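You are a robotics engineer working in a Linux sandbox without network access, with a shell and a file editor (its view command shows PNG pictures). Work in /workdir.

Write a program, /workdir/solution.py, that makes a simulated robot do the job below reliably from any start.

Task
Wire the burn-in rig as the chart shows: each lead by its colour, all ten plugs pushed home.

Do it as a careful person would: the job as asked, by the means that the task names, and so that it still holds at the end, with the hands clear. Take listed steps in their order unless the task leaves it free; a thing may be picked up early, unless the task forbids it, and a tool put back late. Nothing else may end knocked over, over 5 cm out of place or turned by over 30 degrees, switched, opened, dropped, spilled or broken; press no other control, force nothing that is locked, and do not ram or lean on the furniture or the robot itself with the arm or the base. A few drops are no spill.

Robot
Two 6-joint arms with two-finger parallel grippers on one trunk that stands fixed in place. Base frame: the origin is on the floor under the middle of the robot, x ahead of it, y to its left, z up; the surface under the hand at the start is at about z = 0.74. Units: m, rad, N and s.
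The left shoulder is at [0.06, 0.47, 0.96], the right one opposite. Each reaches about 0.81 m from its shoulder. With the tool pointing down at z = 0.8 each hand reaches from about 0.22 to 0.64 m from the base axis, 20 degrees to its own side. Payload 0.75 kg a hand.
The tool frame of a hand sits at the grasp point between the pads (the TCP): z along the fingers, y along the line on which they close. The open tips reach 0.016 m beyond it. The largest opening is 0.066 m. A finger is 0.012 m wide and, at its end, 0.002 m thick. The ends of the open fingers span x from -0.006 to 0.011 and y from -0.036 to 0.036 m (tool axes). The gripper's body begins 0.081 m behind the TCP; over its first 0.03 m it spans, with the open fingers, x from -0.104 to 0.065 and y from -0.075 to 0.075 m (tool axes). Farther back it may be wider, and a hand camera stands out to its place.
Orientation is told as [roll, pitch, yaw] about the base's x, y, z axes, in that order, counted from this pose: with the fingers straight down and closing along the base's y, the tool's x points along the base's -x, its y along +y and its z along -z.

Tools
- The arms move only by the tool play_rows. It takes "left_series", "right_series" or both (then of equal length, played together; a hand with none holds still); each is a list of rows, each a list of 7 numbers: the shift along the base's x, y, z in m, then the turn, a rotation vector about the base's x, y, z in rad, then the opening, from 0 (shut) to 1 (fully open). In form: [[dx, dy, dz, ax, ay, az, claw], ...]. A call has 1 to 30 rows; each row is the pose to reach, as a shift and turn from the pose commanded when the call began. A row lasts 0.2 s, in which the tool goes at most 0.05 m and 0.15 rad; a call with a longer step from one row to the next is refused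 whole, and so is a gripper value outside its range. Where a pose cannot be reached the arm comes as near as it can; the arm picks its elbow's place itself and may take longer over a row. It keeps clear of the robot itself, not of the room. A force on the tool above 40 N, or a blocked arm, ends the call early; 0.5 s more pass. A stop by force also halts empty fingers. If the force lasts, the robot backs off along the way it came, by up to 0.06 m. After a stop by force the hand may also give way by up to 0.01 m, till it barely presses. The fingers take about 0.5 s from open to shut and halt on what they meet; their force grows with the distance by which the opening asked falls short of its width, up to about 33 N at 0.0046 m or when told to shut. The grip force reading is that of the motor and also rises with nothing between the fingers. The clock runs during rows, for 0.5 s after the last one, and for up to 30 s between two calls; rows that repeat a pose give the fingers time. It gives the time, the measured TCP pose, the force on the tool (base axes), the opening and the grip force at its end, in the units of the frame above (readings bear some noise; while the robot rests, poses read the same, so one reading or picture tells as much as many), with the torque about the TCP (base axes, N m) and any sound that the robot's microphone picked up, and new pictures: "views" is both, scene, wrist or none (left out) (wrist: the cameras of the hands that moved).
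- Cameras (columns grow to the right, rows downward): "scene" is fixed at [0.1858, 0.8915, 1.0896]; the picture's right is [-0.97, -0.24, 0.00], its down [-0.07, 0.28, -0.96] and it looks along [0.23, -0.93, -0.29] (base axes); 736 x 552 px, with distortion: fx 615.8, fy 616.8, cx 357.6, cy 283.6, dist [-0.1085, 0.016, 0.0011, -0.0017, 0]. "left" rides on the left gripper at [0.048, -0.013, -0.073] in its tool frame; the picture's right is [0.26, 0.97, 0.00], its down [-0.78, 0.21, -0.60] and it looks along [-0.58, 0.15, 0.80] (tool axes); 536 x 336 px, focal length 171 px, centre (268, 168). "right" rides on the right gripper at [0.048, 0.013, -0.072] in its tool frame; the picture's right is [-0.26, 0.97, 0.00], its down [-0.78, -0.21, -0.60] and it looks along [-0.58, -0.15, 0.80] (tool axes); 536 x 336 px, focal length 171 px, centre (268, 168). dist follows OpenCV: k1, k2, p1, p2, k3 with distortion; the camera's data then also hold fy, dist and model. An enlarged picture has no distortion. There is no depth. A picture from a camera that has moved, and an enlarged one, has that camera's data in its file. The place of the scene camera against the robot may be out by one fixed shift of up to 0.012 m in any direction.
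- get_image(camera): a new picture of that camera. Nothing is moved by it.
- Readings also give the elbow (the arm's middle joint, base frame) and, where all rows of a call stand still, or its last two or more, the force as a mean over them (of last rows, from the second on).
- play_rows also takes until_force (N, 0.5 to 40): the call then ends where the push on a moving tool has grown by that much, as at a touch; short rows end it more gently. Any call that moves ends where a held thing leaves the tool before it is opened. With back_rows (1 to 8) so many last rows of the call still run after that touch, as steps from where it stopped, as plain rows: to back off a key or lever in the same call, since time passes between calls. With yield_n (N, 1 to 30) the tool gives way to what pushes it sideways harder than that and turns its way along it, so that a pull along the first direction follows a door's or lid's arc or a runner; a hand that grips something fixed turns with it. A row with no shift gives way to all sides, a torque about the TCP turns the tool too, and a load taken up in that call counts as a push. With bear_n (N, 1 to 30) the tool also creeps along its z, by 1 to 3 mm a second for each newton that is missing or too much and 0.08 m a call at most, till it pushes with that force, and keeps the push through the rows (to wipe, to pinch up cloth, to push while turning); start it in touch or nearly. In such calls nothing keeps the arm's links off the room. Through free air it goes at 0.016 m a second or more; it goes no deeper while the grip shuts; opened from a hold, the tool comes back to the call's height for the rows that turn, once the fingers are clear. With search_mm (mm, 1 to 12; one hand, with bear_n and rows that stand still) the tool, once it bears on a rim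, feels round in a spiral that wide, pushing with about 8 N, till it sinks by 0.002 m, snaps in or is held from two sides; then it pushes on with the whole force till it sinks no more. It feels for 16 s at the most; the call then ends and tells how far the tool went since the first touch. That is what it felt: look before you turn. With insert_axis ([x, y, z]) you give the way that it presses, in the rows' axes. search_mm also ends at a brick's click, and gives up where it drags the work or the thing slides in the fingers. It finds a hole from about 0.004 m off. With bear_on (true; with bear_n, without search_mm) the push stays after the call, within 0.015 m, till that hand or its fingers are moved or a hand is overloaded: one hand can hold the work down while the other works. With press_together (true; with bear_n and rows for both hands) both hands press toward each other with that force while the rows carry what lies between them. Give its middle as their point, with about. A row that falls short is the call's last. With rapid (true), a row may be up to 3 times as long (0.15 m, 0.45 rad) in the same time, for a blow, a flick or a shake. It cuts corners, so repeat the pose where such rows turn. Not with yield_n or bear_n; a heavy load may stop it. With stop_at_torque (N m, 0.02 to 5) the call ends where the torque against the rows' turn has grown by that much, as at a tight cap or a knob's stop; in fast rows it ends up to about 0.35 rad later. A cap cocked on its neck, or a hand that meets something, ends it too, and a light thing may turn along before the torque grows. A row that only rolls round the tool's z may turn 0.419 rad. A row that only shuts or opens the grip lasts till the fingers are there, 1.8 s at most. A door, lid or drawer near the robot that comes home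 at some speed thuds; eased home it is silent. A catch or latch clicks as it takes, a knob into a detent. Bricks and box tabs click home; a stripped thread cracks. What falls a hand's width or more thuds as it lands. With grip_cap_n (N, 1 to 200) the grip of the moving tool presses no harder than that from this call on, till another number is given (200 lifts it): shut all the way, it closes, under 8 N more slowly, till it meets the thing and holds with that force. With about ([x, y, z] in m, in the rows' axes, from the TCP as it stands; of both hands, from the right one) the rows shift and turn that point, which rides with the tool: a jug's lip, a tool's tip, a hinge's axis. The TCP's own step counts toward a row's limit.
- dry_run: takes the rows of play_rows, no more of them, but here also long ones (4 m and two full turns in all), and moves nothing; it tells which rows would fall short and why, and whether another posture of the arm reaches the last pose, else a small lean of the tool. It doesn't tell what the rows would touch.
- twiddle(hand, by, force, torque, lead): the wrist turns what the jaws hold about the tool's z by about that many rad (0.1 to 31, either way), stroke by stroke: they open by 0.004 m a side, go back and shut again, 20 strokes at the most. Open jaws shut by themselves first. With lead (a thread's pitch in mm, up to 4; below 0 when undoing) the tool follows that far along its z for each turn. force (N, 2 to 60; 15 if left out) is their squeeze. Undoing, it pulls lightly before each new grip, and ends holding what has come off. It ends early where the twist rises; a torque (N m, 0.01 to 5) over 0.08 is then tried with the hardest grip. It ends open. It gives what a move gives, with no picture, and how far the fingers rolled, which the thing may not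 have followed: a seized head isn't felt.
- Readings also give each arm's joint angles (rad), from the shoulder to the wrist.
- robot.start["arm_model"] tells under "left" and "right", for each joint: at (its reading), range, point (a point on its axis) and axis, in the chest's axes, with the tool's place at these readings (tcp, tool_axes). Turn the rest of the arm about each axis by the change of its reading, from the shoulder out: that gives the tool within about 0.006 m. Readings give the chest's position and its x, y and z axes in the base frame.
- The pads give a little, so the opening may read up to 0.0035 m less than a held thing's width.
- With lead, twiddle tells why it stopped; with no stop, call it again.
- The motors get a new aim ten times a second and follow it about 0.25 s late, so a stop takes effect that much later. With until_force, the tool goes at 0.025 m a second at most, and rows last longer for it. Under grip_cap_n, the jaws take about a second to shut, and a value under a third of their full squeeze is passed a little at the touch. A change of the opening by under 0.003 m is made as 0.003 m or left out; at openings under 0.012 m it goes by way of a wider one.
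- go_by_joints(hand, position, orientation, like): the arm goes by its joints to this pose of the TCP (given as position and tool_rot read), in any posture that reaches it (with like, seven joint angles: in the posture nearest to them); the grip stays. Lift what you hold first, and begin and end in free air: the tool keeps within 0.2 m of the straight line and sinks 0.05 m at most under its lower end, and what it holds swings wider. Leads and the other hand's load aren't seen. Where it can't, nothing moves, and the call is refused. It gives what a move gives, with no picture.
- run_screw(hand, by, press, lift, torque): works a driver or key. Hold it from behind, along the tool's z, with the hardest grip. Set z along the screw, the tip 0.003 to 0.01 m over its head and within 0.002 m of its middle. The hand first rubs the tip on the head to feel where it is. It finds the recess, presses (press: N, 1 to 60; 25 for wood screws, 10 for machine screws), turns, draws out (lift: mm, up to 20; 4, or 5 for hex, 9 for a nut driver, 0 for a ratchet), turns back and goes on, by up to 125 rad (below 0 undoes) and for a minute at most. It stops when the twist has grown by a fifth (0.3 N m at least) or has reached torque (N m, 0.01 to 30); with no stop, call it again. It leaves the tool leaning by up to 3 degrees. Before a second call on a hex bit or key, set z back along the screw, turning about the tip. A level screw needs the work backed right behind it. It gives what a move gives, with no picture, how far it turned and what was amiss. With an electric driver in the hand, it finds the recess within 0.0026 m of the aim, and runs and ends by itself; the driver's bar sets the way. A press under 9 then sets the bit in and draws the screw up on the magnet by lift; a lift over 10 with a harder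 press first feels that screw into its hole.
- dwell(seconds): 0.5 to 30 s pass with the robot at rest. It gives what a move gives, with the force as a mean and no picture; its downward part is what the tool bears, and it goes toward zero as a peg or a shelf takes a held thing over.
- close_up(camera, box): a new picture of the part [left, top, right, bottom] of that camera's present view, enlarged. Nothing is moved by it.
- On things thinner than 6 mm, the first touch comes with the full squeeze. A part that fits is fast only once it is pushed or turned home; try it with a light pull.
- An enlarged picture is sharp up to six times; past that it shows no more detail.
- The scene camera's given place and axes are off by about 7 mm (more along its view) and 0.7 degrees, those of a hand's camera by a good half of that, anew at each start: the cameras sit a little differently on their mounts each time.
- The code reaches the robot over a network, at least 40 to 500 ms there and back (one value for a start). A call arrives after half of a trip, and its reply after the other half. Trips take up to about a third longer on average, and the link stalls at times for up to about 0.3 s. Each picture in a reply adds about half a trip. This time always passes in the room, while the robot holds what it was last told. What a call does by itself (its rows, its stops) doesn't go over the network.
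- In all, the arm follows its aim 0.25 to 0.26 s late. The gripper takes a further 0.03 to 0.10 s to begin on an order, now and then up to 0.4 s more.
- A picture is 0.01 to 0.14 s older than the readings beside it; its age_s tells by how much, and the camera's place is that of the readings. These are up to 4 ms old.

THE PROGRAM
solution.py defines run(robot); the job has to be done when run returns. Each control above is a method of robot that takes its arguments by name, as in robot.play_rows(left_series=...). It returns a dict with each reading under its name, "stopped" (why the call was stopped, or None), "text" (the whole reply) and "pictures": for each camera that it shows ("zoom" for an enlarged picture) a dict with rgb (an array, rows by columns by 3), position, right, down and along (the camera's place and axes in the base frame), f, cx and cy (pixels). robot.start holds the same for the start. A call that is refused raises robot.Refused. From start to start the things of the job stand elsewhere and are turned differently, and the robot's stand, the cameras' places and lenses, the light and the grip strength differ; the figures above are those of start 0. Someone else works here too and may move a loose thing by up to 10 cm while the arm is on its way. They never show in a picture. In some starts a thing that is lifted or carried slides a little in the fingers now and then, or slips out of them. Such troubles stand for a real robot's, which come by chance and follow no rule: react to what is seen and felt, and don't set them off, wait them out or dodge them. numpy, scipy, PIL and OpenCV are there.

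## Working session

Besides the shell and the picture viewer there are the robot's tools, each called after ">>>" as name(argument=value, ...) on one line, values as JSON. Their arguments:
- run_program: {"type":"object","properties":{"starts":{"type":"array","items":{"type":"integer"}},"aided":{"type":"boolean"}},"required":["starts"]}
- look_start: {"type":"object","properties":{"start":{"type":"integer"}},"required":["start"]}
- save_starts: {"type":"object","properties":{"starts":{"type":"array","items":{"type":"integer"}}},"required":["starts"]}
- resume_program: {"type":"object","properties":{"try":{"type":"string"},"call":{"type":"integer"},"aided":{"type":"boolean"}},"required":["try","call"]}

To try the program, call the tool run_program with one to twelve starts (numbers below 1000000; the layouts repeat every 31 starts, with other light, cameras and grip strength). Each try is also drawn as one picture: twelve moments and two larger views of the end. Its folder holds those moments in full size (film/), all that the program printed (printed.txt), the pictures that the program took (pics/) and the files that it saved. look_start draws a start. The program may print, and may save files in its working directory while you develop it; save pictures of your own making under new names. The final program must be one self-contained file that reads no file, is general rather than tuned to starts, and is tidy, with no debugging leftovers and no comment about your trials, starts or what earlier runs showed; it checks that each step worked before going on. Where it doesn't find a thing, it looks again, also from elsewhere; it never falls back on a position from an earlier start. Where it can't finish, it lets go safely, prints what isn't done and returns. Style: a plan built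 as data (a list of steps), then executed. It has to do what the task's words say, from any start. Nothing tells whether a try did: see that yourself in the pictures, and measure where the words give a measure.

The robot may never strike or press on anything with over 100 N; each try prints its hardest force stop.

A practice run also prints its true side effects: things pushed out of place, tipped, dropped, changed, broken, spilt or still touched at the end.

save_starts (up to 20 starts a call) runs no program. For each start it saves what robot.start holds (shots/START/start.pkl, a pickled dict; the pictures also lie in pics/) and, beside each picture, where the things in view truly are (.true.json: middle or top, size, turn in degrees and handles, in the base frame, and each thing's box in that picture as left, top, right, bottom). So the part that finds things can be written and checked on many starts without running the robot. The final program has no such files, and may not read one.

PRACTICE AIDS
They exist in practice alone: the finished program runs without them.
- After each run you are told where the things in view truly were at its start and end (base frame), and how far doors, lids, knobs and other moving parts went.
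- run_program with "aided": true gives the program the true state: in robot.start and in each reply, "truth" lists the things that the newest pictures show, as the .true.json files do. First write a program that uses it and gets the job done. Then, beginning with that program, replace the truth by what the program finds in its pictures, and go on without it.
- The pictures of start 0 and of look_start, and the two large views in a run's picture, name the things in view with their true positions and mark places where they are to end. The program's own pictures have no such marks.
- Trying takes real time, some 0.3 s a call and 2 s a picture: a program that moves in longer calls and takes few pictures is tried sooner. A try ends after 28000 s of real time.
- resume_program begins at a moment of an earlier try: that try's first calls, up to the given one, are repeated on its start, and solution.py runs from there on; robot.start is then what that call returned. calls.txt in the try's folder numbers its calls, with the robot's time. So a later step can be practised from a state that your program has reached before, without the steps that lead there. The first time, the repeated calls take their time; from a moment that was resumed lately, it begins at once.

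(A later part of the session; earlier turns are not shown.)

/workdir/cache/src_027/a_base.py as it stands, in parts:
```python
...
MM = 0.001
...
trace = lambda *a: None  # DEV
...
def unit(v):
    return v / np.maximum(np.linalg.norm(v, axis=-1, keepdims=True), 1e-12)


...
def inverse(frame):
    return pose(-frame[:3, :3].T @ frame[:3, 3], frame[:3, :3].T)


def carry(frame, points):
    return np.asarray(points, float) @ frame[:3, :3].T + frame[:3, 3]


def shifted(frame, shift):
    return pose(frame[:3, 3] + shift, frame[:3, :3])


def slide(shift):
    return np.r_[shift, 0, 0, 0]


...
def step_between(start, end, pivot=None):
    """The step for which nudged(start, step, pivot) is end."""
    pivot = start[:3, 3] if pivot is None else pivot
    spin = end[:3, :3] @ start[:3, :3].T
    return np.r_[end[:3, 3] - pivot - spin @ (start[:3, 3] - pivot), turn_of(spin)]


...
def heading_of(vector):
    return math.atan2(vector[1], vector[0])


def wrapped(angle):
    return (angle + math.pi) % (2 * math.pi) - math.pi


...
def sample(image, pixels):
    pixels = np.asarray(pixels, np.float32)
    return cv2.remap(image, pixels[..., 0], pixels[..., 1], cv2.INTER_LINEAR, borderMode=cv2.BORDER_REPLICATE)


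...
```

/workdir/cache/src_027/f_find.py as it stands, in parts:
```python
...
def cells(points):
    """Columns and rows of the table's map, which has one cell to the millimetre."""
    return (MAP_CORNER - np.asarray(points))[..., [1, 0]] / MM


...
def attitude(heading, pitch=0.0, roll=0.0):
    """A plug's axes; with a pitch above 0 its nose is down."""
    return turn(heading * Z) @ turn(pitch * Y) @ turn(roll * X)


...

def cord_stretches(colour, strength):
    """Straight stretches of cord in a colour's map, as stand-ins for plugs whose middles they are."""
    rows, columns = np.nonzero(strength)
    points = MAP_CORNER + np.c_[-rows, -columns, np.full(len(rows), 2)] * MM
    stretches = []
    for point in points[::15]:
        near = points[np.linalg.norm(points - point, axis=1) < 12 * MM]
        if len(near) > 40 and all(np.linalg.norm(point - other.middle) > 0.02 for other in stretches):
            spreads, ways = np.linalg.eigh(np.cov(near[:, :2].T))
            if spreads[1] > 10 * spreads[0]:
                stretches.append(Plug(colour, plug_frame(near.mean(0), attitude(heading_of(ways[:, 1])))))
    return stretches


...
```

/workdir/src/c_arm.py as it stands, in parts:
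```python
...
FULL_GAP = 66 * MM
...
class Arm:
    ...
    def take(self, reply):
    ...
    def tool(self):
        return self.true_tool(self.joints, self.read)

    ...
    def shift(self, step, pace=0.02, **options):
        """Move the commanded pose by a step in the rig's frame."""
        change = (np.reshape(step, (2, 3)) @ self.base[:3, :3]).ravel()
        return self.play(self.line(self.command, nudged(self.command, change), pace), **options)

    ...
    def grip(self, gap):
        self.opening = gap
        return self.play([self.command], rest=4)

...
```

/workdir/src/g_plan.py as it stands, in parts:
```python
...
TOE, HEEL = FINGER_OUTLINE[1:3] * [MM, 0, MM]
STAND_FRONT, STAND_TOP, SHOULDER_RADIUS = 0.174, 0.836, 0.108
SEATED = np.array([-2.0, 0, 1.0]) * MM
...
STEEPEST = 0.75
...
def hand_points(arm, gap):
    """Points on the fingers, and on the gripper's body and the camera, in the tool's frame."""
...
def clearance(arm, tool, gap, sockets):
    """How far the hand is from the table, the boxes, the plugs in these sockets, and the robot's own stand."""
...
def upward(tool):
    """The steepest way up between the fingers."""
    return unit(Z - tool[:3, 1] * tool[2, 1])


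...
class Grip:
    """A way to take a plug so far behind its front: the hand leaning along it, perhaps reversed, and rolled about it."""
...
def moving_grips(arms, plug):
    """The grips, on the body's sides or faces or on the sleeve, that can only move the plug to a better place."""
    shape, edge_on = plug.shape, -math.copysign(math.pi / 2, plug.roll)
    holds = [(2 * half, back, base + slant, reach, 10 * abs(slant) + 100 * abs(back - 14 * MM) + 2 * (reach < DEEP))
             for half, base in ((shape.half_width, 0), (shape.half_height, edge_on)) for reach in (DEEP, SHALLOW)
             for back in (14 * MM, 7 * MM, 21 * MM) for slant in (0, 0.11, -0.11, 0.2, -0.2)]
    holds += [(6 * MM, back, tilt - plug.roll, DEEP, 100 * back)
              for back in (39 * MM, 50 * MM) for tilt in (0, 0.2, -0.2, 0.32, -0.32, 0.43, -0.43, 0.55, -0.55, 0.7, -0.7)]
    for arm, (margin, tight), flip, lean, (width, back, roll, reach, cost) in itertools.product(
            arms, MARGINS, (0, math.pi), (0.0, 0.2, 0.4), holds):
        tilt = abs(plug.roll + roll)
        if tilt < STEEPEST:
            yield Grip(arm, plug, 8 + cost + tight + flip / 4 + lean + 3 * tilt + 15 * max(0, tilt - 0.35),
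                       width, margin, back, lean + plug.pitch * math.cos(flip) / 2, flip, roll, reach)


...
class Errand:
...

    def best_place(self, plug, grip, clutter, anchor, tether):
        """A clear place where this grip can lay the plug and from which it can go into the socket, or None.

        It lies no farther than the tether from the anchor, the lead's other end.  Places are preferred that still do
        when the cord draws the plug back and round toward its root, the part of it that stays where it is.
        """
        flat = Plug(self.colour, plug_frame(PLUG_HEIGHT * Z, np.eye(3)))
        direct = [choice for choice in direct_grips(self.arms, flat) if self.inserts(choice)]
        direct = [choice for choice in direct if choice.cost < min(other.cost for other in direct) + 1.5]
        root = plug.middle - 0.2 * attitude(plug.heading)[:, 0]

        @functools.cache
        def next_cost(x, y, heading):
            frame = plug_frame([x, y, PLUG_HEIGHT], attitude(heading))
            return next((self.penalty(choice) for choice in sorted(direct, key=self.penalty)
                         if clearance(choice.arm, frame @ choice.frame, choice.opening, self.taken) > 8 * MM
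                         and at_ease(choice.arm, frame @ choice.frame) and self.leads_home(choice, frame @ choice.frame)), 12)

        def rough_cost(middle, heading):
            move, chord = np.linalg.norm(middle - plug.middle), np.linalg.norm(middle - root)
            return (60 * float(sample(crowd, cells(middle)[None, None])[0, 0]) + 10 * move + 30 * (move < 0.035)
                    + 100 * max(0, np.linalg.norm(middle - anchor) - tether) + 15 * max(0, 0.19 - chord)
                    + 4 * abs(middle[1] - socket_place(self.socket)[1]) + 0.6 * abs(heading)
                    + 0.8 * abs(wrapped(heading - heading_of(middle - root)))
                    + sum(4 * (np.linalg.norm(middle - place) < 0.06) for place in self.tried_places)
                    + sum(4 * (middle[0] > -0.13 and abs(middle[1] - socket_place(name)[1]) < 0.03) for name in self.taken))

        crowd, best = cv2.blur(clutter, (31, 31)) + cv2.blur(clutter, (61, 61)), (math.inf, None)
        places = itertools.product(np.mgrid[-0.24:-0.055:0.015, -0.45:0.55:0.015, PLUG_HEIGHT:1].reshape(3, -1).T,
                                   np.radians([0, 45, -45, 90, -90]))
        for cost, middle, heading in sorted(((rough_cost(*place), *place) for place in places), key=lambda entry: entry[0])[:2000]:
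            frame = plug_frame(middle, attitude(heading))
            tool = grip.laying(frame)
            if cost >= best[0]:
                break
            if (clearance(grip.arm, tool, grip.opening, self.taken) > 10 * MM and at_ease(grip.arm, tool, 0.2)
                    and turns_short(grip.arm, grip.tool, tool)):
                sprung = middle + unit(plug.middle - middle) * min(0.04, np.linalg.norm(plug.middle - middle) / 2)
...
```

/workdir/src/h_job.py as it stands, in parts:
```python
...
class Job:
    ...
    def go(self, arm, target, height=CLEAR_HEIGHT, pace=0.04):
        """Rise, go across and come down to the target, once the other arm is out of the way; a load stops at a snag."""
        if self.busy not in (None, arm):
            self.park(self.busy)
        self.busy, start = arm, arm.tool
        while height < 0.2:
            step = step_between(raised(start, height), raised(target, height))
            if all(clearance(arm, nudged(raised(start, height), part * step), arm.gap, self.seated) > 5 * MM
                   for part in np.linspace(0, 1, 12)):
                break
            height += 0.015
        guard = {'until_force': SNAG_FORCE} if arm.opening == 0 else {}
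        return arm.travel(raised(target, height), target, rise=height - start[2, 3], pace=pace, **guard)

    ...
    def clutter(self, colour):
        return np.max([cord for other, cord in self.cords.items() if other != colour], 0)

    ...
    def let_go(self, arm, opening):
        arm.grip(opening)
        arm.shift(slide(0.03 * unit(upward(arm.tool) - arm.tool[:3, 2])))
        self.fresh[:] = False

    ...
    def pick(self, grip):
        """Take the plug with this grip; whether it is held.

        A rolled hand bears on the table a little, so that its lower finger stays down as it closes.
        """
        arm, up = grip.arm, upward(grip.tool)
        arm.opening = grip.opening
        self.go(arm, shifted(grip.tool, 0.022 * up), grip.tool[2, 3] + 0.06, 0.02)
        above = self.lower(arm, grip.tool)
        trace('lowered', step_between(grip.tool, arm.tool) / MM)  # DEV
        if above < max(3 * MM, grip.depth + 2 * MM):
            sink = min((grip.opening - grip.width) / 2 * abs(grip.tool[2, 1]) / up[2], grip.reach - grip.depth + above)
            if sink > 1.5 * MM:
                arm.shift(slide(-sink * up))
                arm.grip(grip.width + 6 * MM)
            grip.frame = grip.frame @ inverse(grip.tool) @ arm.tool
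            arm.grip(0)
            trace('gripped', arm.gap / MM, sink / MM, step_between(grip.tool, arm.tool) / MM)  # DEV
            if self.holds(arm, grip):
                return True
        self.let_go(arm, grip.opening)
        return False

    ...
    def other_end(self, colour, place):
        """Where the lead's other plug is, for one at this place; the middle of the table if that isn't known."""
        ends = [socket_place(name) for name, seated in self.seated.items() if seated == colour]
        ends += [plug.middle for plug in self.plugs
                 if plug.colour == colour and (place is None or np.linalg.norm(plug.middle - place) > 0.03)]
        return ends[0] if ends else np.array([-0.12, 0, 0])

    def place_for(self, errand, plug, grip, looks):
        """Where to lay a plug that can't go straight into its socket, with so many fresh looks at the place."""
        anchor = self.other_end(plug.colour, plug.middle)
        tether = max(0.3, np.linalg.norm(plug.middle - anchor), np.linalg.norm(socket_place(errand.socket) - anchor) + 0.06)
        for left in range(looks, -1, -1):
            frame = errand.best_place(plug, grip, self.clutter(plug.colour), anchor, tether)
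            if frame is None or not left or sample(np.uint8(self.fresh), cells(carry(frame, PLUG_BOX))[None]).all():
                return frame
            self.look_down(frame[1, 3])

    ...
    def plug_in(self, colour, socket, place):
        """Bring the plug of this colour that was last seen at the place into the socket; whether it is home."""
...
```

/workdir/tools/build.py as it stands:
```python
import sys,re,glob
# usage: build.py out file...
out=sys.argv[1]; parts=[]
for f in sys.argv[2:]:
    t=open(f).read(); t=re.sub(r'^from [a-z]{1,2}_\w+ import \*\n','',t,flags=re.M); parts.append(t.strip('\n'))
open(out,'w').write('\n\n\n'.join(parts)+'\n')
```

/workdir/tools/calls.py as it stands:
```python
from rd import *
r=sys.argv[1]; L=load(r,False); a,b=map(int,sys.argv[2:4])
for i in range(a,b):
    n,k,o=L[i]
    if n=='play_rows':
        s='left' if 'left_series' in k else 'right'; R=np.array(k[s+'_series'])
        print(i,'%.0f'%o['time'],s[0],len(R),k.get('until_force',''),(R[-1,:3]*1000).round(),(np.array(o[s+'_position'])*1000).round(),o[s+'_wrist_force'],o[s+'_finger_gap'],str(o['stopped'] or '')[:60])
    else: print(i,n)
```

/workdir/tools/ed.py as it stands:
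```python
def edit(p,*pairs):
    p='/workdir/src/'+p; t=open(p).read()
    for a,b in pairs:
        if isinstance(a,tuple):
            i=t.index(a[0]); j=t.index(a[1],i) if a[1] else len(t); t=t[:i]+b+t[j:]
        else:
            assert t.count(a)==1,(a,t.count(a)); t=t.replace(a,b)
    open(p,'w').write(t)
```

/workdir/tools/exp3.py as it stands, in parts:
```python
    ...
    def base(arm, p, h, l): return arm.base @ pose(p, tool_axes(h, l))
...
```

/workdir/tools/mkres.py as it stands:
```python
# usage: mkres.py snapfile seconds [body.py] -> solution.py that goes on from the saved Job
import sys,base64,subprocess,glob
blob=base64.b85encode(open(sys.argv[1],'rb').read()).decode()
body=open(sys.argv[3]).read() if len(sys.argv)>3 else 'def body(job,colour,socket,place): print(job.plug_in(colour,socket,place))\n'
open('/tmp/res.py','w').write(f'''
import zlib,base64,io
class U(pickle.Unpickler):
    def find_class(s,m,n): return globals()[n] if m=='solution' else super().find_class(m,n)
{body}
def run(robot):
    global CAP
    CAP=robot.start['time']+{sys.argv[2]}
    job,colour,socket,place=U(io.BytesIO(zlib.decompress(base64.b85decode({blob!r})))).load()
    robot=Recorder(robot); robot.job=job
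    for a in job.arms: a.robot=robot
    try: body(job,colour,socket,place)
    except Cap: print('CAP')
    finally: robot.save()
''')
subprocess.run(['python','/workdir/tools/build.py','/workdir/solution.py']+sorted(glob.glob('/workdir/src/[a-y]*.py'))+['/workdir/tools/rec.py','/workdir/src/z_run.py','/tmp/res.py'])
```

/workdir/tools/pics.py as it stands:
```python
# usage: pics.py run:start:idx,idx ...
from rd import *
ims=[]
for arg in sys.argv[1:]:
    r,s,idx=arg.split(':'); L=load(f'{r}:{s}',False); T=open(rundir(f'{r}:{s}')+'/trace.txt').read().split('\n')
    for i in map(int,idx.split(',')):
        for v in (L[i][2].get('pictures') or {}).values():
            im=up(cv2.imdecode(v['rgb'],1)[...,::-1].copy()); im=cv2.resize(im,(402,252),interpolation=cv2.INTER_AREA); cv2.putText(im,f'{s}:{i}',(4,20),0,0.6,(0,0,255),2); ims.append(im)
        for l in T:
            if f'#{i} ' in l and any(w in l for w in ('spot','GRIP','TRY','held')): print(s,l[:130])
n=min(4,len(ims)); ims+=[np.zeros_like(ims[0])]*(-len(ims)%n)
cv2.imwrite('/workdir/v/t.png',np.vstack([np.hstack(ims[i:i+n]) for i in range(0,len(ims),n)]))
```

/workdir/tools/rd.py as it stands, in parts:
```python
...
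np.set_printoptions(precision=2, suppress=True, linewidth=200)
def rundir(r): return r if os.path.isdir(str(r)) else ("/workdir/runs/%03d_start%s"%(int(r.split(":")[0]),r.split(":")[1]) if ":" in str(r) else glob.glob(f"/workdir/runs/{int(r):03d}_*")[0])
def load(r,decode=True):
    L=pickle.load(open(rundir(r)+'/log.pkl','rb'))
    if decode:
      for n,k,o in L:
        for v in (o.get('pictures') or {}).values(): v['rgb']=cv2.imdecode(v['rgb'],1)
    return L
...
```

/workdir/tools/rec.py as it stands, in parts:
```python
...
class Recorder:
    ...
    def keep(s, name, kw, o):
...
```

View /workdir/v/t.png

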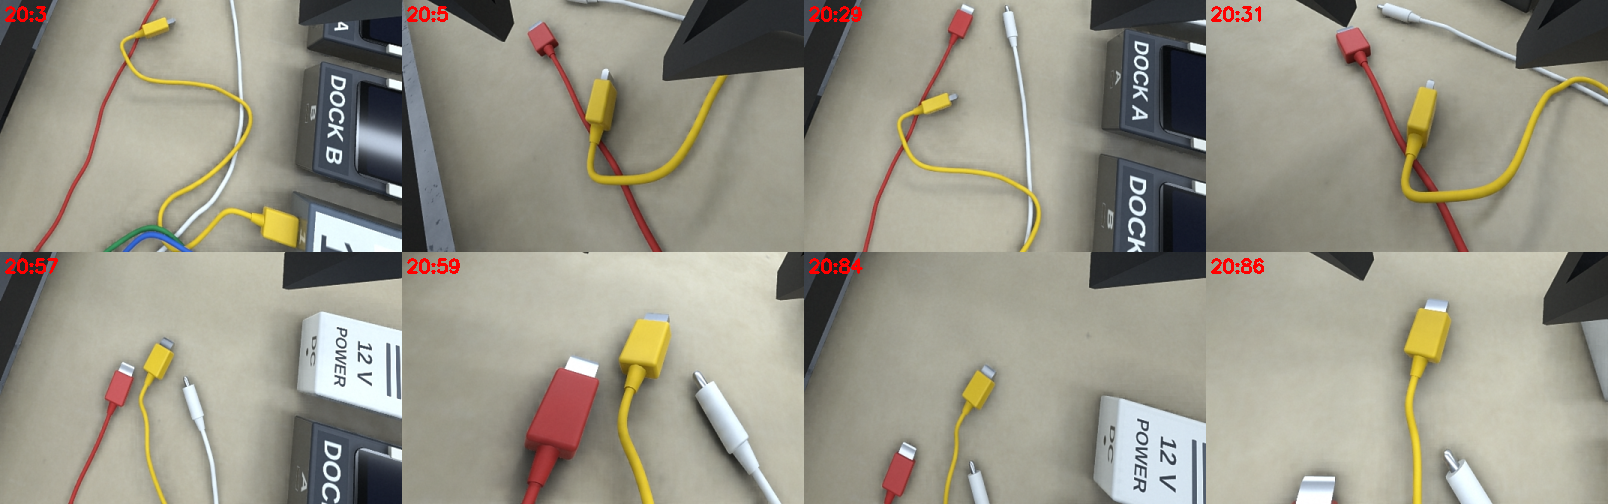

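```bash
cd /workdir/tools; cat > e.py <<'EOF'
from ed import edit
edit('f_find.py',
 ('def cord_stretches(colour, strength):','''def cord_bend(plug, strength):
    """By what angle the cord in a colour's map turns off behind the plug's sleeve."""
    angles, way = np.linspace(-2.2, 2.2, 89), plug.heading + math.pi
    arc = carry(plug.frame, -0.045 * X) + 0.04 * np.c_[np.cos(way + angles), np.sin(way + angles), 0 * angles]
    return angles[np.argmax(sample(strength, cells(arc)[None])[0] - 0.1 * abs(angles))]


def cord_stretches(colour, strength):'''))
edit('g_plan.py',
 ("def best_place(self, plug, grip, clutter, anchor, tether):","def best_place(self, plug, grip, clutter, bend, anchor, tether):"),
 ('''when the cord draws the plug back and round toward its root, the part of it that stays where it is.
''','''when the cord draws the plug back and round toward its root, the part of it that stays where it is.  A bend in
        the cord keeps a plug tilted, so a tilted plug is drawn out and turned against that bend.
'''),
 ("root = plug.middle - 0.2 * attitude(plug.heading)[:, 0]","root, tilt = plug.middle - 0.2 * attitude(plug.heading + bend)[:, 0], abs(plug.roll)"),
 ("15 * max(0, 0.19 - chord)","15 * max(0, 0.19 + 0.06 * tilt - chord)"),
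 ("+ 0.8 * abs(wrapped(heading - heading_of(middle - root)))","+ (0.8 + 3 * tilt) * abs(wrapped(heading - heading_of(middle - root) - 0.2 * tilt * bend))"),
 ("np.radians([0, 45, -45, 90, -90]))","np.radians(np.arange(-135, 181, 45)))"),
)
edit('h_job.py',
 ("frame = errand.best_place(plug, grip, self.clutter(plug.colour), anchor, tether)","frame = errand.best_place(plug, grip, self.clutter(plug.colour), bend, anchor, tether)"),
 ("        anchor = self.other_end(plug.colour, plug.middle)\n","        anchor, bend = self.other_end(plug.colour, plug.middle), cord_bend(plug, self.cords[plug.colour])\n        trace('bend', bend)  # DEV\n"),
)
EOF
python e.py; python mkres.py ../cache/snap_28_20_375.pkl 500; cd ..; python -c "import solution"
```

```text
(no output)
```

>>> resume_program(try="028_start20", call=375)

```text
start 20: the program ran to its end; ended at 1165 s after 249 calls; force stops 0; side effects: none; picture: runs/031_start20/film.png
truly, at the start (base frame, m): red lead middle [0.251, -0.062, 0.743]; red plug middle [0.301, 0.205, 0.746], turned -10.0 degrees; red plug middle [0.202, -0.329, 0.746], turned 170.0 degrees; yellow lead middle [0.421, -0.069, 0.743]; yellow plug middle [0.425, 0.163, 0.746], turned -1.0 degrees; yellow plug middle [0.417, -0.3, 0.746], turned 179.0 degrees; green lead middle [0.381, -0.262, 0.745]; green plug middle [0.381, 0.008, 0.752], turned 7.0 degrees; green plug middle [0.355, -0.532, 0.746], turned 173.0 degrees; blue lead middle [0.384, -0.162, 0.743]; blue plug middle [0.357, 0.108, 0.746], turned 7.0 degrees; blue plug middle [0.401, -0.433, 0.746], turned -175.0 degrees; white lead middle [0.354, -0.103, 0.742]; white plug middle [0.391, 0.237, 0.746], turned 16.0 degrees; white plug middle [0.314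, -0.449, 0.746], turned 174.0 degrees
truly, at the end (base frame, m): red lead middle [0.238, -0.059, 0.743]; red plug middle [0.291, 0.203, 0.746], turned -24.0 degrees; red plug middle [0.202, -0.328, 0.746], turned 169.0 degrees; yellow lead middle [0.377, 0.064, 0.749]; yellow plug middle [0.364, 0.05, 0.748], turned -151.0 degrees; yellow plug middle [0.443, -0.016, 0.77], turned -90.0 degrees; green lead middle [0.334, -0.133, 0.75]; green plug middle [0.443, -0.141, 0.77], turned -92.0 degrees; green plug middle [0.319, -0.344, 0.746], turned -171.0 degrees; blue lead middle [0.332, -0.206, 0.753]; blue plug middle [0.443, -0.058, 0.77], turned -91.0 degrees; blue plug middle [0.443, -0.385, 0.77], turned -90.0 degrees; white lead middle [0.35, -0.117, 0.743]; white plug middle [0.379, 0.198, 0.746], turned 37.0 degrees; white plug middle [0.315, -0.448, 0.746], turned -176.0 degrees
CAP
```

```bash
cd /workdir/tools; cat > seq.sh <<'EOF'
# usage: seq.sh run start [colour]
d=$(printf "/workdir/runs/%03d_start%s" $1 $2)
grep -v -E "spot|sight|label|held|PROBE|near|push|chart| grip |lowered| close " $d/trace.txt | cut -c1-150 | awk '{k=$3} k=="place"||k=="bend"{keep[k]=$0; next} k=="gripped"{print keep["bend"], keep["place"]; keep["bend"]=keep["place"]=""; print $1,$2,$3,$4; next} k=="TRY"{next} {print}' | grep -v '^ *$'
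python pics.py $1:$2:$(grep " close " $d/trace.txt | awk '{print substr($2,2)}' | uniq | head -16 | paste -sd,) >/dev/null
EOF
sh seq.sh 31 20
```

```text
 683 #7 GRIP [-168.1 218.3 9.6] 38.99 0.00 1.55 (left relay 7.00 0.00 0 -1.57 12.00 8.50)
 683 #7 bend 1.50  683 #7 place 13.40 ([-210. 270. 6.] -90.00)
699 #7 gripped 10.90
 720 #7 laid 10.90 [-0.9 -0.1 2.2 -6.2 -6.6 2.7]
 744 #36 GRIP [-216.4 252.1 8.7] -23.02 0.00 -1.56 (left relay 14.00 0.00 0 1.46 12.00 8.50)
 744 #36 bend 1.80  744 #36 place 6.85 ([-165. 360. 6.] 90.00)
759 #36 gripped 10.90
 776 #36 laid 10.90 [-0.1 1.2 1.5 -1.7 -0.6 8.3]
 790 #61 GRIP [-162.1 343.5 14.6] 49.76 0.78 -1.43 (left relay 7.00 0.39 0 1.57 12.00 8.50)
 790 #61 bend 0.50  790 #61 place 4.62 ([-120. 210. 6.] 45.00)
806 #61 gripped 10.90
 829 #61 laid 10.90 [ 3.6 -1.9 10.4 -13.5 -15.9 -0.7]
 848 #91 GRIP [-116.7 252.9 9.2] 44.54 -0.12 -1.49 (left relay 14.00 -0.06 0 1.57 12.00 8.50)
 848 #91 bend 1.35  848 #91 place 9.74 ([-90. 420. 6.] 135.00)
864 #91 gripped 10.90
 885 #91 laid 10.90 [ 0. 1. 0.8 -1.5 -6.2 0.4]
 900 #118 GRIP [-91.2 412.6 12.6] 80.09 0.00 1.57 (left relay 14.00 0.00 0 -1.57 12.00 8.50)
 900 #118 bend 0.30  900 #118 place 12.37 ([-60. 360. 6.] 0.00)
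911 #118 gripped 10.90
 929 #118 laid 10.90 [-2.1 -0.8 1.7 -1.5 -5. -3.6]
 943 #141 GRIP [-58.5 373.7 11. ] 30.37 0.00 0.77 (left relay 39.00 0.00 0 -0.77 12.00 8.50)
 943 #141 bend 0.50  943 #141 place 7.30 ([-105. 135. 6.] 0.00)
960 #141 gripped 6.40
 980 #141 laid 6.40 [-0.2 -1.6 1. -2.7 0.4 3. ]
1004 #167 GRIP [-186.4 189.7 6.1] 140.91 0.00 0.00 (left relay 14.00 0.20 0 0 12.00 8.50)
1004 #167 bend 0.30 1004 #167 place 3.14 ([-180. 135. 6.] -90.00)
1018 #167 gripped 18.90
1038 #167 laid 18.90 [ 0.3 0.4 -0.3 2.1 -4.6 -3.2]
1064 #197 GRIP [-202.6 129.2 10.1] -144.32 0.00 1.12 (left relay 14.00 0.40 0 -1.46 12.00 8.50)
1064 #197 bend 0.15 1064 #197 place 5.21 ([-240. 105. 6.] -135.00)
1080 #197 gripped 10.90
1098 #197 laid 10.90 [ 0.6 0.6 2.8 -12.4 -6.4 2.8]
1121 #227 GRIP [-241.1 108.8 8.2] -137.34 0.00 -1.56 (left relay 14.00 0.20 0 1.57 12.00 8.50)
1125 #227 REACH (left hand out of reach, approached as far as the arm can: row 5 (row 5: the arm would meet the robot's body; short by 0.007 m and 0.0
1131 #227 STOP stopped in row 2 (left hand): the force on the tool changed by as much as was asked (hand on the robot's body); the commanded pose now 
1121 #227 bend 0.15 1121 #227 place 9.06 ([-60. 180. 6.] -45.00)
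1133 #227 gripped 10.90
1157 #227 laid 10.90 [ 3.1 -0.5 4.8 -12.1 -4.6 -2.5]
```

View /workdir/v/t.png

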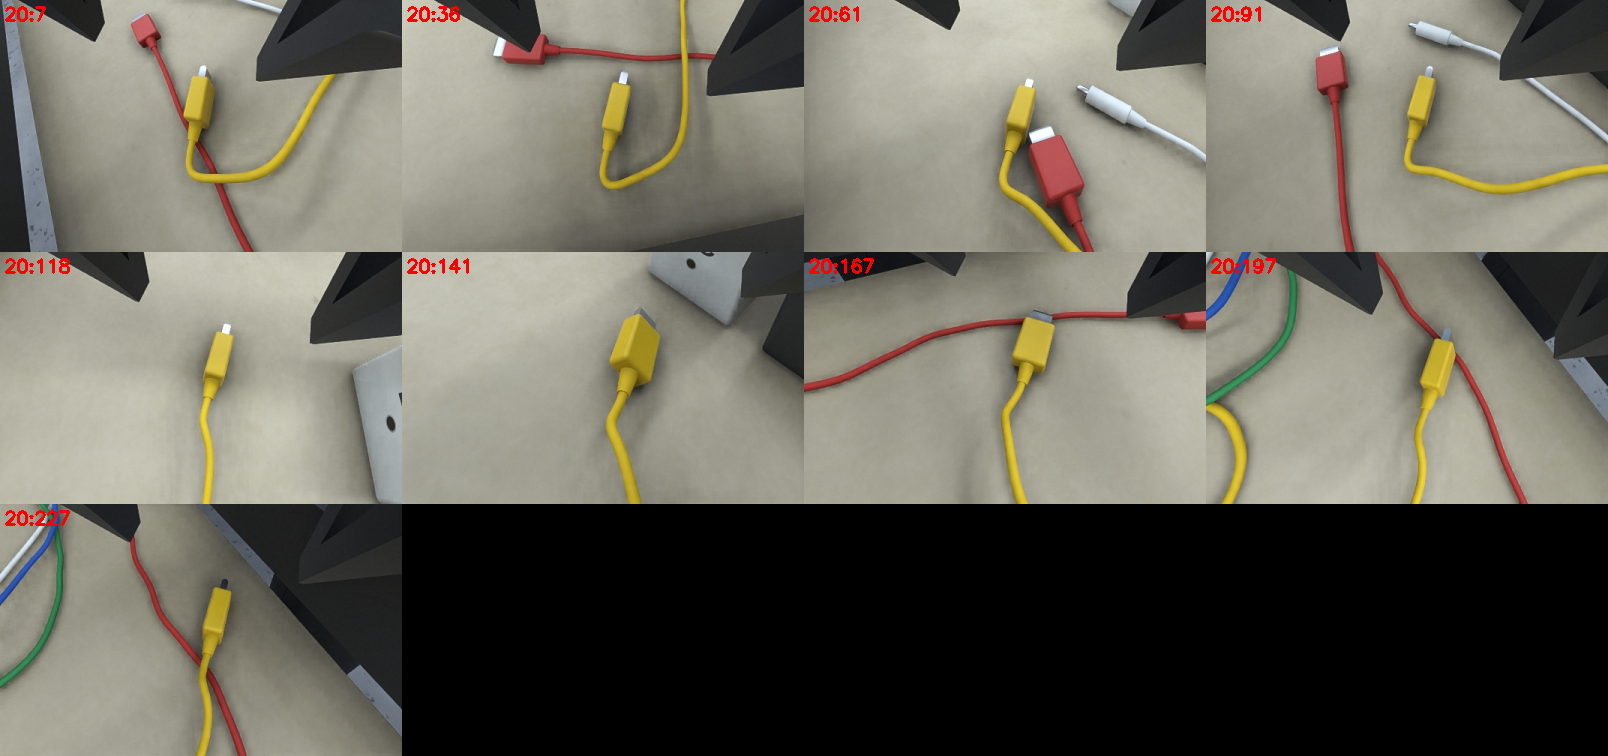

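```bash
cd /workdir; cat > tools/relay2.py <<'EOF'
import glob,re,sys,collections,numpy as np
R=[]
for d in sorted(sum([glob.glob('/workdir/runs/%03d_*'%int(r)) for r in sys.argv[1:]],[])):
    try: T=open(d+'/trace.txt').read().split('\n')
    except: continue
    cur=None; laid=False
    for l in T:
        w=l.split()[2:]
        if not w: continue
        if w[0] in('SEATED','FAILED','TUG'): cur=None
        m=re.match(r'.* GRIP \[(.*)\] (\S+) (\S+) (\S+) \((\S+) (\S+) (\S+) ',l)
        if m:
            p=np.array(m[1].split(),float); now=dict(p=p,h=float(m[2]),pitch=float(m[3]),roll=float(m[4]),direct=m[6]=='direct',back=float(m[7]),tag=d.split('/')[-1][1:3]+':'+d.split('start')[1]+l.split()[1])
            if cur and laid and 'to' in cur and not cur['direct']: R.append((cur,now))
            cur,laid=now,False
        m=re.match(r'.* place (\S+) \(\[(.*)\] (\S+)\)',l)
        if m and cur and not laid and 'g' not in cur: cur['to']=np.array(m[2].split(),float); cur['toh']=float(m[3]); cur['cost']=float(m[1])
        if w[0]=='gripped' and cur: cur['g']=float(w[1])
        if w[0]=='laid': laid=True
wr=lambda a:(a+180)%360-180
B=collections.defaultdict(list)
for a,b in R:
    if abs(a['roll'])<0.75: B[int(abs(wr(a['toh']-a['h']))+22)//45*45].append((a,b))
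for k in sorted(B):
    v=B[k]; print(k,len(v),'direct',sum(b['direct'] for a,b in v),'spring',np.percentile([abs(wr(b['h']-a['toh'])) for a,b in v],[25,50,75]).round(),'shift',np.percentile([np.linalg.norm((b['p']-a['to'])[:2]) for a,b in v],[25,50,75]).round(),'tilted',[(a['tag'],b['pitch'],b['roll']) for a,b in v if abs(b['roll'])>0.2 or abs(b['pitch'])>0.25])
EOF
python tools/relay2.py 25 26 27 28
```

```text
0 41 direct 31 spring [ 2.  6. 11.] shift [ 3.  5. 10.] tilted [('27:15#93', 0.0, -0.23)]
45 72 direct 57 spring [ 3.  9. 27.] shift [ 2.  4. 13.] tilted [('27:1#206', 0.97, 1.42), ('27:4#397', 0.13, -0.28), ('28:13#142', 0.0, -0.27), ('28:22#233', 0.0, -0.41), ('28:22#330', 0.0, 0.63), ('28:22#356', 0.17, 0.42)]
90 37 direct 33 spring [15. 26. 36.] shift [ 6. 13. 29.] tilted [('27:15#59', 0.0, -0.23), ('27:7#236', 0.28, 0.0), ('28:22#256', 0.4, 0.0)]
135 7 direct 5 spring [14. 22. 26.] shift [ 7.  9. 21.] tilted [('26:10#59', 0.0, 0.52), ('28:13#429', 0.0, -0.26)]
180 5 direct 4 spring [23. 26. 36.] shift [ 8. 13. 21.] tilted []
```

```bash
cd /workdir/tools; grep -E "REACH|STOP" ../runs/031_start20/trace.txt; python calls.py 31:20 227 237; python - <<'EOF'
from rd import *
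from h_job import *
import zlib,io
L=load('31:20',False)
class U(pickle.Unpickler):
    def find_class(s,m,n): return globals()[n] if m=='solution' else super().find_class(m,n)
job=U(io.BytesIO(zlib.decompress(open('/workdir/cache/snap_28_20_375.pkl','rb').read()))).load()[0]
a=job.arms[0]
for i in range(228,236):
    if L[i][0]=='play_rows':
        a.take(L[i][2]); t=inverse(a.base)@a.tool
        f,b=hand_points(a,a.gap); P=carry(t,np.r_[f,b]); d=np.maximum(P[:,0]-0.174,P[:,2]-0.836); k=d.argmin()
        print(i,t[:3,3]*1000,a.read[:3,3]*1000,step_between(t,a.read)[3:],'true %.1f read %.1f'%(clearance(a,a.tool,a.gap,())*1000,clearance(a,a.base@a.read,a.gap,())*1000),np.r_[f,b][k]*1000,P[k]*1000,a.joints)
EOF
grep -h -E "robot's body" ../runs/02[5-8]*/trace.txt | cut -c1-170
```

```text
1125 #227 REACH (left hand out of reach, approached as far as the arm can: row 5 (row 5: the arm would meet the robot's body; short by 0.007 m and 0.0 rad))
1131 #227 STOP stopped in row 2 (left hand): the force on the tool changed by as much as was asked (hand on the robot's body); the commanded pose now lies on the row's line, as far along as the tool got
227 close_up
228 1125 l 7  [ -8.  -5. -58.] [224.  18. 796.] [0.6, -0.3, 2.0] 0.0237 
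229 1126 l 2  [ -1.   0. -16.] [222.  18. 779.] [0.7, 0.5, 1.8] 0.0237 
230 1127 l 2  [ 1. -0. -2.] [222.  18. 778.] [-0.3, 1.0, 1.2] 0.0237 
231 1128 l 2  [ 1.  0. -1.] [222.  18. 776.] [0.0, -1.5, 1.8] 0.0237 
232 1129 l 3 12 [  0.  -0. -12.] [222.  19. 765.] [0.1, 0.1, 2.0] 0.0237 
233 1131 l 2 4 [ 0. -0. -7.] [222.  20. 759.] [2.9, -4.6, 1.4] 0.0237 stopped in row 2 (left hand): the force on the tool changed 
234 1133 l 5  [0. 0. 0.] [221.  20. 759.] [1.6, -4.0, -0.7] 0.0109 
235 1144 l 20 24 [165.  55.  51.] [385.  76. 813.] [-2.2, 3.4, 1.4] 0.0109 
236 1146 l 4 24 [  0.   0. -32.] [385.  77. 779.] [-2.8, 5.0, 2.4] 0.0109 
228 [225.76   6.32 794.39] [224.3  18.4 795.9] [0.04 0.06 0.03] true 14.8 read 15.4 [-22.45 -39.35 -41.5 ] [188.76  25.6  839.49] [ 1.13  0.66  1.51  0.26  0.99 -1.38]
229 [223.38   6.48 777.75] [221.9  18.4 779.3] [0.04 0.06 0.03] true 11.0 read 12.6 [-27.7  -39.35 -55.5 ] [185.03  24.66 837.7 ] [ 1.13  0.69  1.52  0.27  0.95 -1.4 ]
230 [223.59   6.27 776.23] [222.1  18.2 777.7] [0.04 0.06 0.03] true 10.9 read 12.5 [-27.7  -39.35 -55.5 ] [184.95  24.6  835.95] [ 1.13  0.69  1.53  0.28  0.94 -1.4 ]
231 [223.84   6.39 775.08] [222.4  18.3 776.5] [0.04 0.06 0.03] true 11.2 read 12.7 [-27.7  -39.35 -55.5 ] [185.16  24.93 834.72] [ 1.13  0.69  1.53  0.28  0.93 -1.4 ]
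232 [223.55   7.04 763.99] [222.1  18.9 765.4] [0.04 0.06 0.03] true 10.6 read 12.3 [-19.5 -75.  -81. ] [170.33  60.99 846.6 ] [ 1.13  0.71  1.54  0.28  0.9  -1.41]
233 [223.09   7.66 757.84] [221.6  19.5 759.3] [0.04 0.06 0.03] true 4.7 read 11.1 [-19.5 -75.  -81. ] [170.18  61.56 840.68] [ 1.13  0.72  1.54  0.29  0.89 -1.42]
234 [222.31   8.1  757.5 ] [220.8  19.9 759. ] [0.04 0.06 0.03] true 4.6 read 11.1 [-19.5 -75.  -81. ] [169.67  61.81 840.63] [ 1.13  0.72  1.54  0.29  0.89 -1.42]
235 [383.98  56.56 812.24] [385.4  76.  813.4] [0.04 0.02 0.08] true 46.2 read 51.4 [  65.  -75. -140.] [220.2   23.73 851.57] [ 1.16  0.86  1.26 -0.8   1.33  0.65]
```

View /workdir/runs/031_start20/film.png

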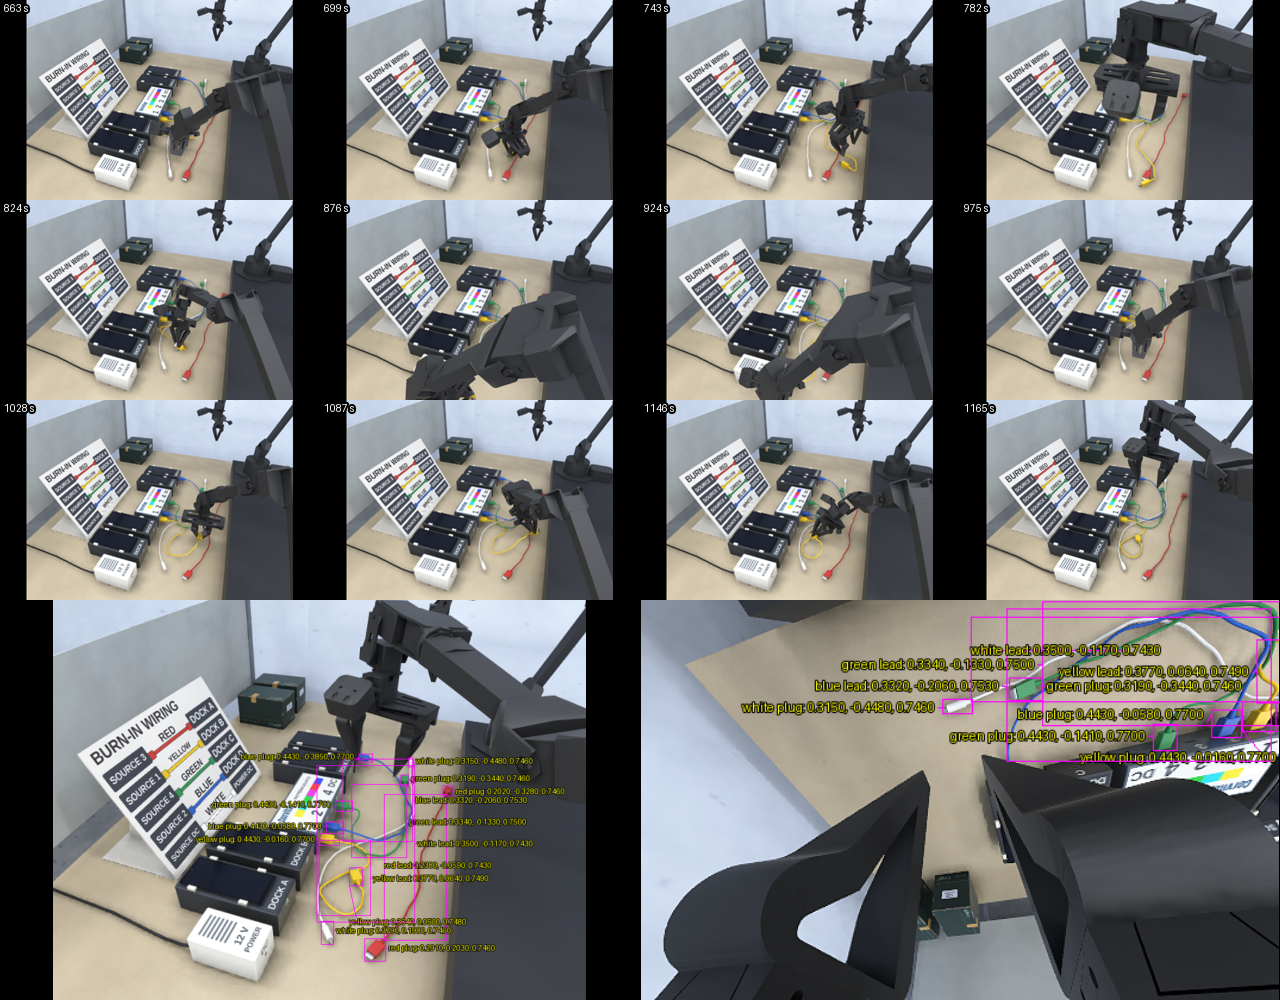

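```bash
cd /workdir/tools; cat > e.py <<'EOF'
from ed import edit
edit('g_plan.py',
 ("0.174, 0.836, 0.108","0.175, 0.843, 0.108"),
 ('''            yield Grip(arm, plug, 8 + cost + tight + flip / 4 + lean + 3 * tilt + 15 * max(0, tilt - 0.35),
                       width,''','''            left_tilted = max(0, abs(roll) - STEEPEST) * (abs(plug.roll) > STEEPEST)
            yield Grip(arm, plug, 8 + cost + tight + flip / 4 + lean + 3 * tilt + 15 * max(0, tilt - 0.35) + 22 * left_tilted,
                       width,'''),
)
edit('h_job.py',
 ("part * step), arm.gap, self.seated) > 5 * MM","part * step), max(arm.gap, arm.opening), self.seated) > 5 * MM"),
 ('''        arm.grip(opening)
        arm.shift(slide(0.03 * unit(upward(arm.tool) - arm.tool[:3, 2])))
''','''        """Open the fingers so far, and draw back until they have room to open fully."""
        arm.grip(opening)
        ways = np.outer(np.linspace(0.03, 0.12, 7), unit(upward(arm.tool) - arm.tool[:3, 2]))
        arm.shift(slide(next((way for way in ways if clearance(arm, shifted(arm.tool, way), FULL_GAP, self.seated) > 5 * MM), ways[-1])))
'''),
 ('''        arm.opening = grip.opening
        self.go(arm, shifted(grip.tool, 0.022 * up), grip.tool[2, 3] + 0.06, 0.02)
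''','''        arm.grip(grip.opening)
        if not self.go(arm, shifted(grip.tool, 0.022 * up), grip.tool[2, 3] + 0.06, 0.02):
            self.let_go(arm, grip.opening)
            return False
'''),
)
EOF
python e.py; python mkres.py ../cache/snap_28_20_375.pkl 500; cd ..; python -c "import solution"
```

```text
(no output)
```

>>> resume_program(try="028_start20", call=375)

```text
start 20: the program ran to its end; ended at 1074 s after 207 calls; force stops 0; side effects: none; picture: runs/032_start20/film.png
truly, at the start (base frame, m): red lead middle [0.251, -0.062, 0.743]; red plug middle [0.301, 0.205, 0.746], turned -10.0 degrees; red plug middle [0.202, -0.329, 0.746], turned 170.0 degrees; yellow lead middle [0.421, -0.069, 0.743]; yellow plug middle [0.425, 0.163, 0.746], turned -1.0 degrees; yellow plug middle [0.417, -0.3, 0.746], turned 179.0 degrees; green lead middle [0.381, -0.262, 0.745]; green plug middle [0.381, 0.008, 0.752], turned 7.0 degrees; green plug middle [0.355, -0.532, 0.746], turned 173.0 degrees; blue lead middle [0.384, -0.162, 0.743]; blue plug middle [0.357, 0.108, 0.746], turned 7.0 degrees; blue plug middle [0.401, -0.433, 0.746], turned -175.0 degrees; white lead middle [0.354, -0.103, 0.742]; white plug middle [0.391, 0.237, 0.746], turned 16.0 degrees; white plug middle [0.314, -0.449, 0.746], turned 174.0 degrees
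truly, at the end (base frame, m): red lead middle [0.241, -0.06, 0.743]; red plug middle [0.296, 0.206, 0.746], turned -16.0 degrees; yellow lead middle [0.408, 0.03, 0.765]; yellow plug middle [0.443, 0.075, 0.77], turned 89.0 degrees; yellow plug middle [0.443, -0.016, 0.771], turned -90.0 degrees; green lead middle [0.33, -0.164, 0.749]; green plug middle [0.443, -0.141, 0.77], turned -92.0 degrees; green plug middle [0.325, -0.388, 0.746], turned -167.0 degrees; blue lead middle [0.332, -0.206, 0.753]; blue plug middle [0.443, -0.058, 0.77], turned -91.0 degrees; blue plug middle [0.443, -0.385, 0.77], turned -90.0 degrees; white lead middle [0.336, -0.108, 0.743]; white plug middle [0.347, 0.223, 0.746], turned 30.0 degrees; white plug middle [0.316, -0.448, 0.746], turned -176.0 degrees; wiring chart middle [0.797, -0.038, 0.873], turned -90.0 degrees
True
```

```bash
cd /workdir/tools; sh seq.sh 32 20; cat > /tmp/b2.py <<'EOF'
def body(job,colour,socket,place):
    print(job.plug_in(colour,socket,place)); print(job.plug_in('green','SOURCE 4',np.array([-0.222,0.215,0.006])))
EOF
python mkres.py ../cache/snap_28_26_613.pkl 600 /tmp/b2.py
```

```text
 687 #8 GRIP [-164.9 219.9 9.1] 34.68 0.00 -1.56 (left relay 7.00 0.40 3.14 1.37 12.00 8.50)
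 687 #8 bend 1.50  687 #8 place 8.79 ([-135. 270. 6.] 90.00)
706 #8 gripped 10.90
 718 #8 laid 10.90 [-0. 1.3 0.6 0.1 0.3 7.3]
 740 #33 GRIP [-142.7 277.4 8.8] 41.33 0.00 -1.56 (left relay 14.00 0.00 0 1.37 12.00 8.50)
 740 #33 bend 1.20  740 #33 place 8.74 ([-165. 360. 6.] 90.00)
758 #33 gripped 10.90
 771 #33 laid 10.90 [-0.7 1.9 0.7 1.6 2.2 2.9]
 783 #55 GRIP [-166.4 338.5 24.6] 44.79 0.88 1.51 (left relay 39.00 0.44 0 -0.81 12.00 8.50)
 783 #55 bend 0.70  783 #55 place 6.72 ([-90. 120. 6.] 0.00)
798 #55 gripped 0.00
 801 #55 NOT PICKED True
 811 #69 GRIP [-164.8 339.6 16. ] 50.69 0.69 -1.50 (left relay 50.00 0.75 0 1.18 7.00 8.50)
 811 #69 bend 0.65  811 #69 place 5.25 ([-105. 390. 6.] 90.00)
827 #69 gripped 0.00
 830 #69 NOT PICKED True
 844 #88 GRIP [-164.3 340.1 9.9] 48.31 0.00 -1.47 (left relay 7.00 0.40 0 1.46 12.00 8.50)
 844 #88 bend 0.85  844 #88 place 6.49 ([-120. 135. 6.] 0.00)
858 #88 gripped 10.90
 884 #88 laid 10.90 [ 0.7 0.6 2.8 -5.6 -3.7 2.4]
 903 #116 GRIP [-194.4 171.9 9.5] 69.40 0.00 1.55 (left relay 14.00 0.00 0 -1.37 12.00 8.50)
 903 #116 bend 1.15  903 #116 place 13.52 ([-60. 345. 6.] 0.00)
920 #116 gripped 11.20
 945 #116 laid 10.90 [-1.3 -0.6 -0. 1.8 9.7 -4. ]
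 964 #146 GRIP [-62.9 342.5 10.5] 6.71 0.00 1.49 (left relay 39.00 0.40 0 -0.79 12.00 8.50)
 964 #146 bend 0.95  964 #146 place 8.15 ([-165. 90. 6.] -90.00)
983 #146 gripped 2.60
1010 #146 laid 2.60 [-2.9 0.7 -1.5 0.2 1.7 -2.2]
1027 #176 GRIP [-138.4 119.1 4.7] 8.61 0.00 0.00 (left direct 14.00 0.45 0.00 0.00 12.00 8.50)
1038 #176 gripped 18.90
1069 #189 HEARD snap
1070 #189 snap [ 0.7 -0.3 0. 2.8 6.2 -0.1]
1074 #189 SEATED DOCK B
```

>>> resume_program(try="028_start26", call=613)

```text
start 26: the program ran to its end; ended at 1674 s after 285 calls; force stops 1, the hardest at 40 N; side effects: none; picture: runs/033_start26/film.png
truly, at the start (base frame, m): red lead middle [0.225, 0.025, 0.743]; red plug middle [0.199, 0.295, 0.746], turned 5.0 degrees; red plug middle [0.251, -0.246, 0.746], turned -175.0 degrees; yellow lead middle [0.379, 0.048, 0.743]; yellow plug middle [0.388, 0.279, 0.746], turned -2.0 degrees; yellow plug middle [0.369, -0.183, 0.746], turned 178.0 degrees; green lead middle [0.189, -0.106, 0.743]; green plug middle [0.193, -0.377, 0.746], turned -179.0 degrees; blue lead middle [0.307, -0.072, 0.743]; blue plug middle [0.297, 0.199, 0.746], turned 2.0 degrees; blue plug middle [0.317, -0.344, 0.746], turned -178.0 degrees; white lead middle [0.328, 0.005, 0.742]; white plug middle [0.295, 0.36, 0.746], turned 5.0 degrees; white plug middle [0.36, -0.35, 0.746], turned -175.0 degrees
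truly, at the end (base frame, m): red lead middle [0.268, 0.09, 0.753]; red plug middle [0.393, 0.235, 0.77], turned -90.0 degrees; red plug middle [0.393, -0.05, 0.77], turned -91.0 degrees; yellow lead middle [0.346, 0.148, 0.753]; yellow plug middle [0.393, 0.125, 0.77], turned -90.0 degrees; yellow plug middle [0.393, 0.034, 0.77], turned -90.0 degrees; green lead middle [0.215, -0.077, 0.748]; green plug middle [0.18, 0.171, 0.746], turned -6.0 degrees; green plug middle [0.393, -0.225, 0.77], turned -90.0 degrees; blue lead middle [0.276, -0.163, 0.752]; blue plug middle [0.393, -0.008, 0.77], turned -90.0 degrees; blue plug middle [0.393, -0.334, 0.77], turned -91.0 degrees; white lead middle [0.265, 0.074, 0.749]; white plug middle [0.394, 0.335, 0.77], turned -90.0 degrees; white plug middle [0.392, -0.134, 0.77], turned -89.0 degrees
True
CAP
```

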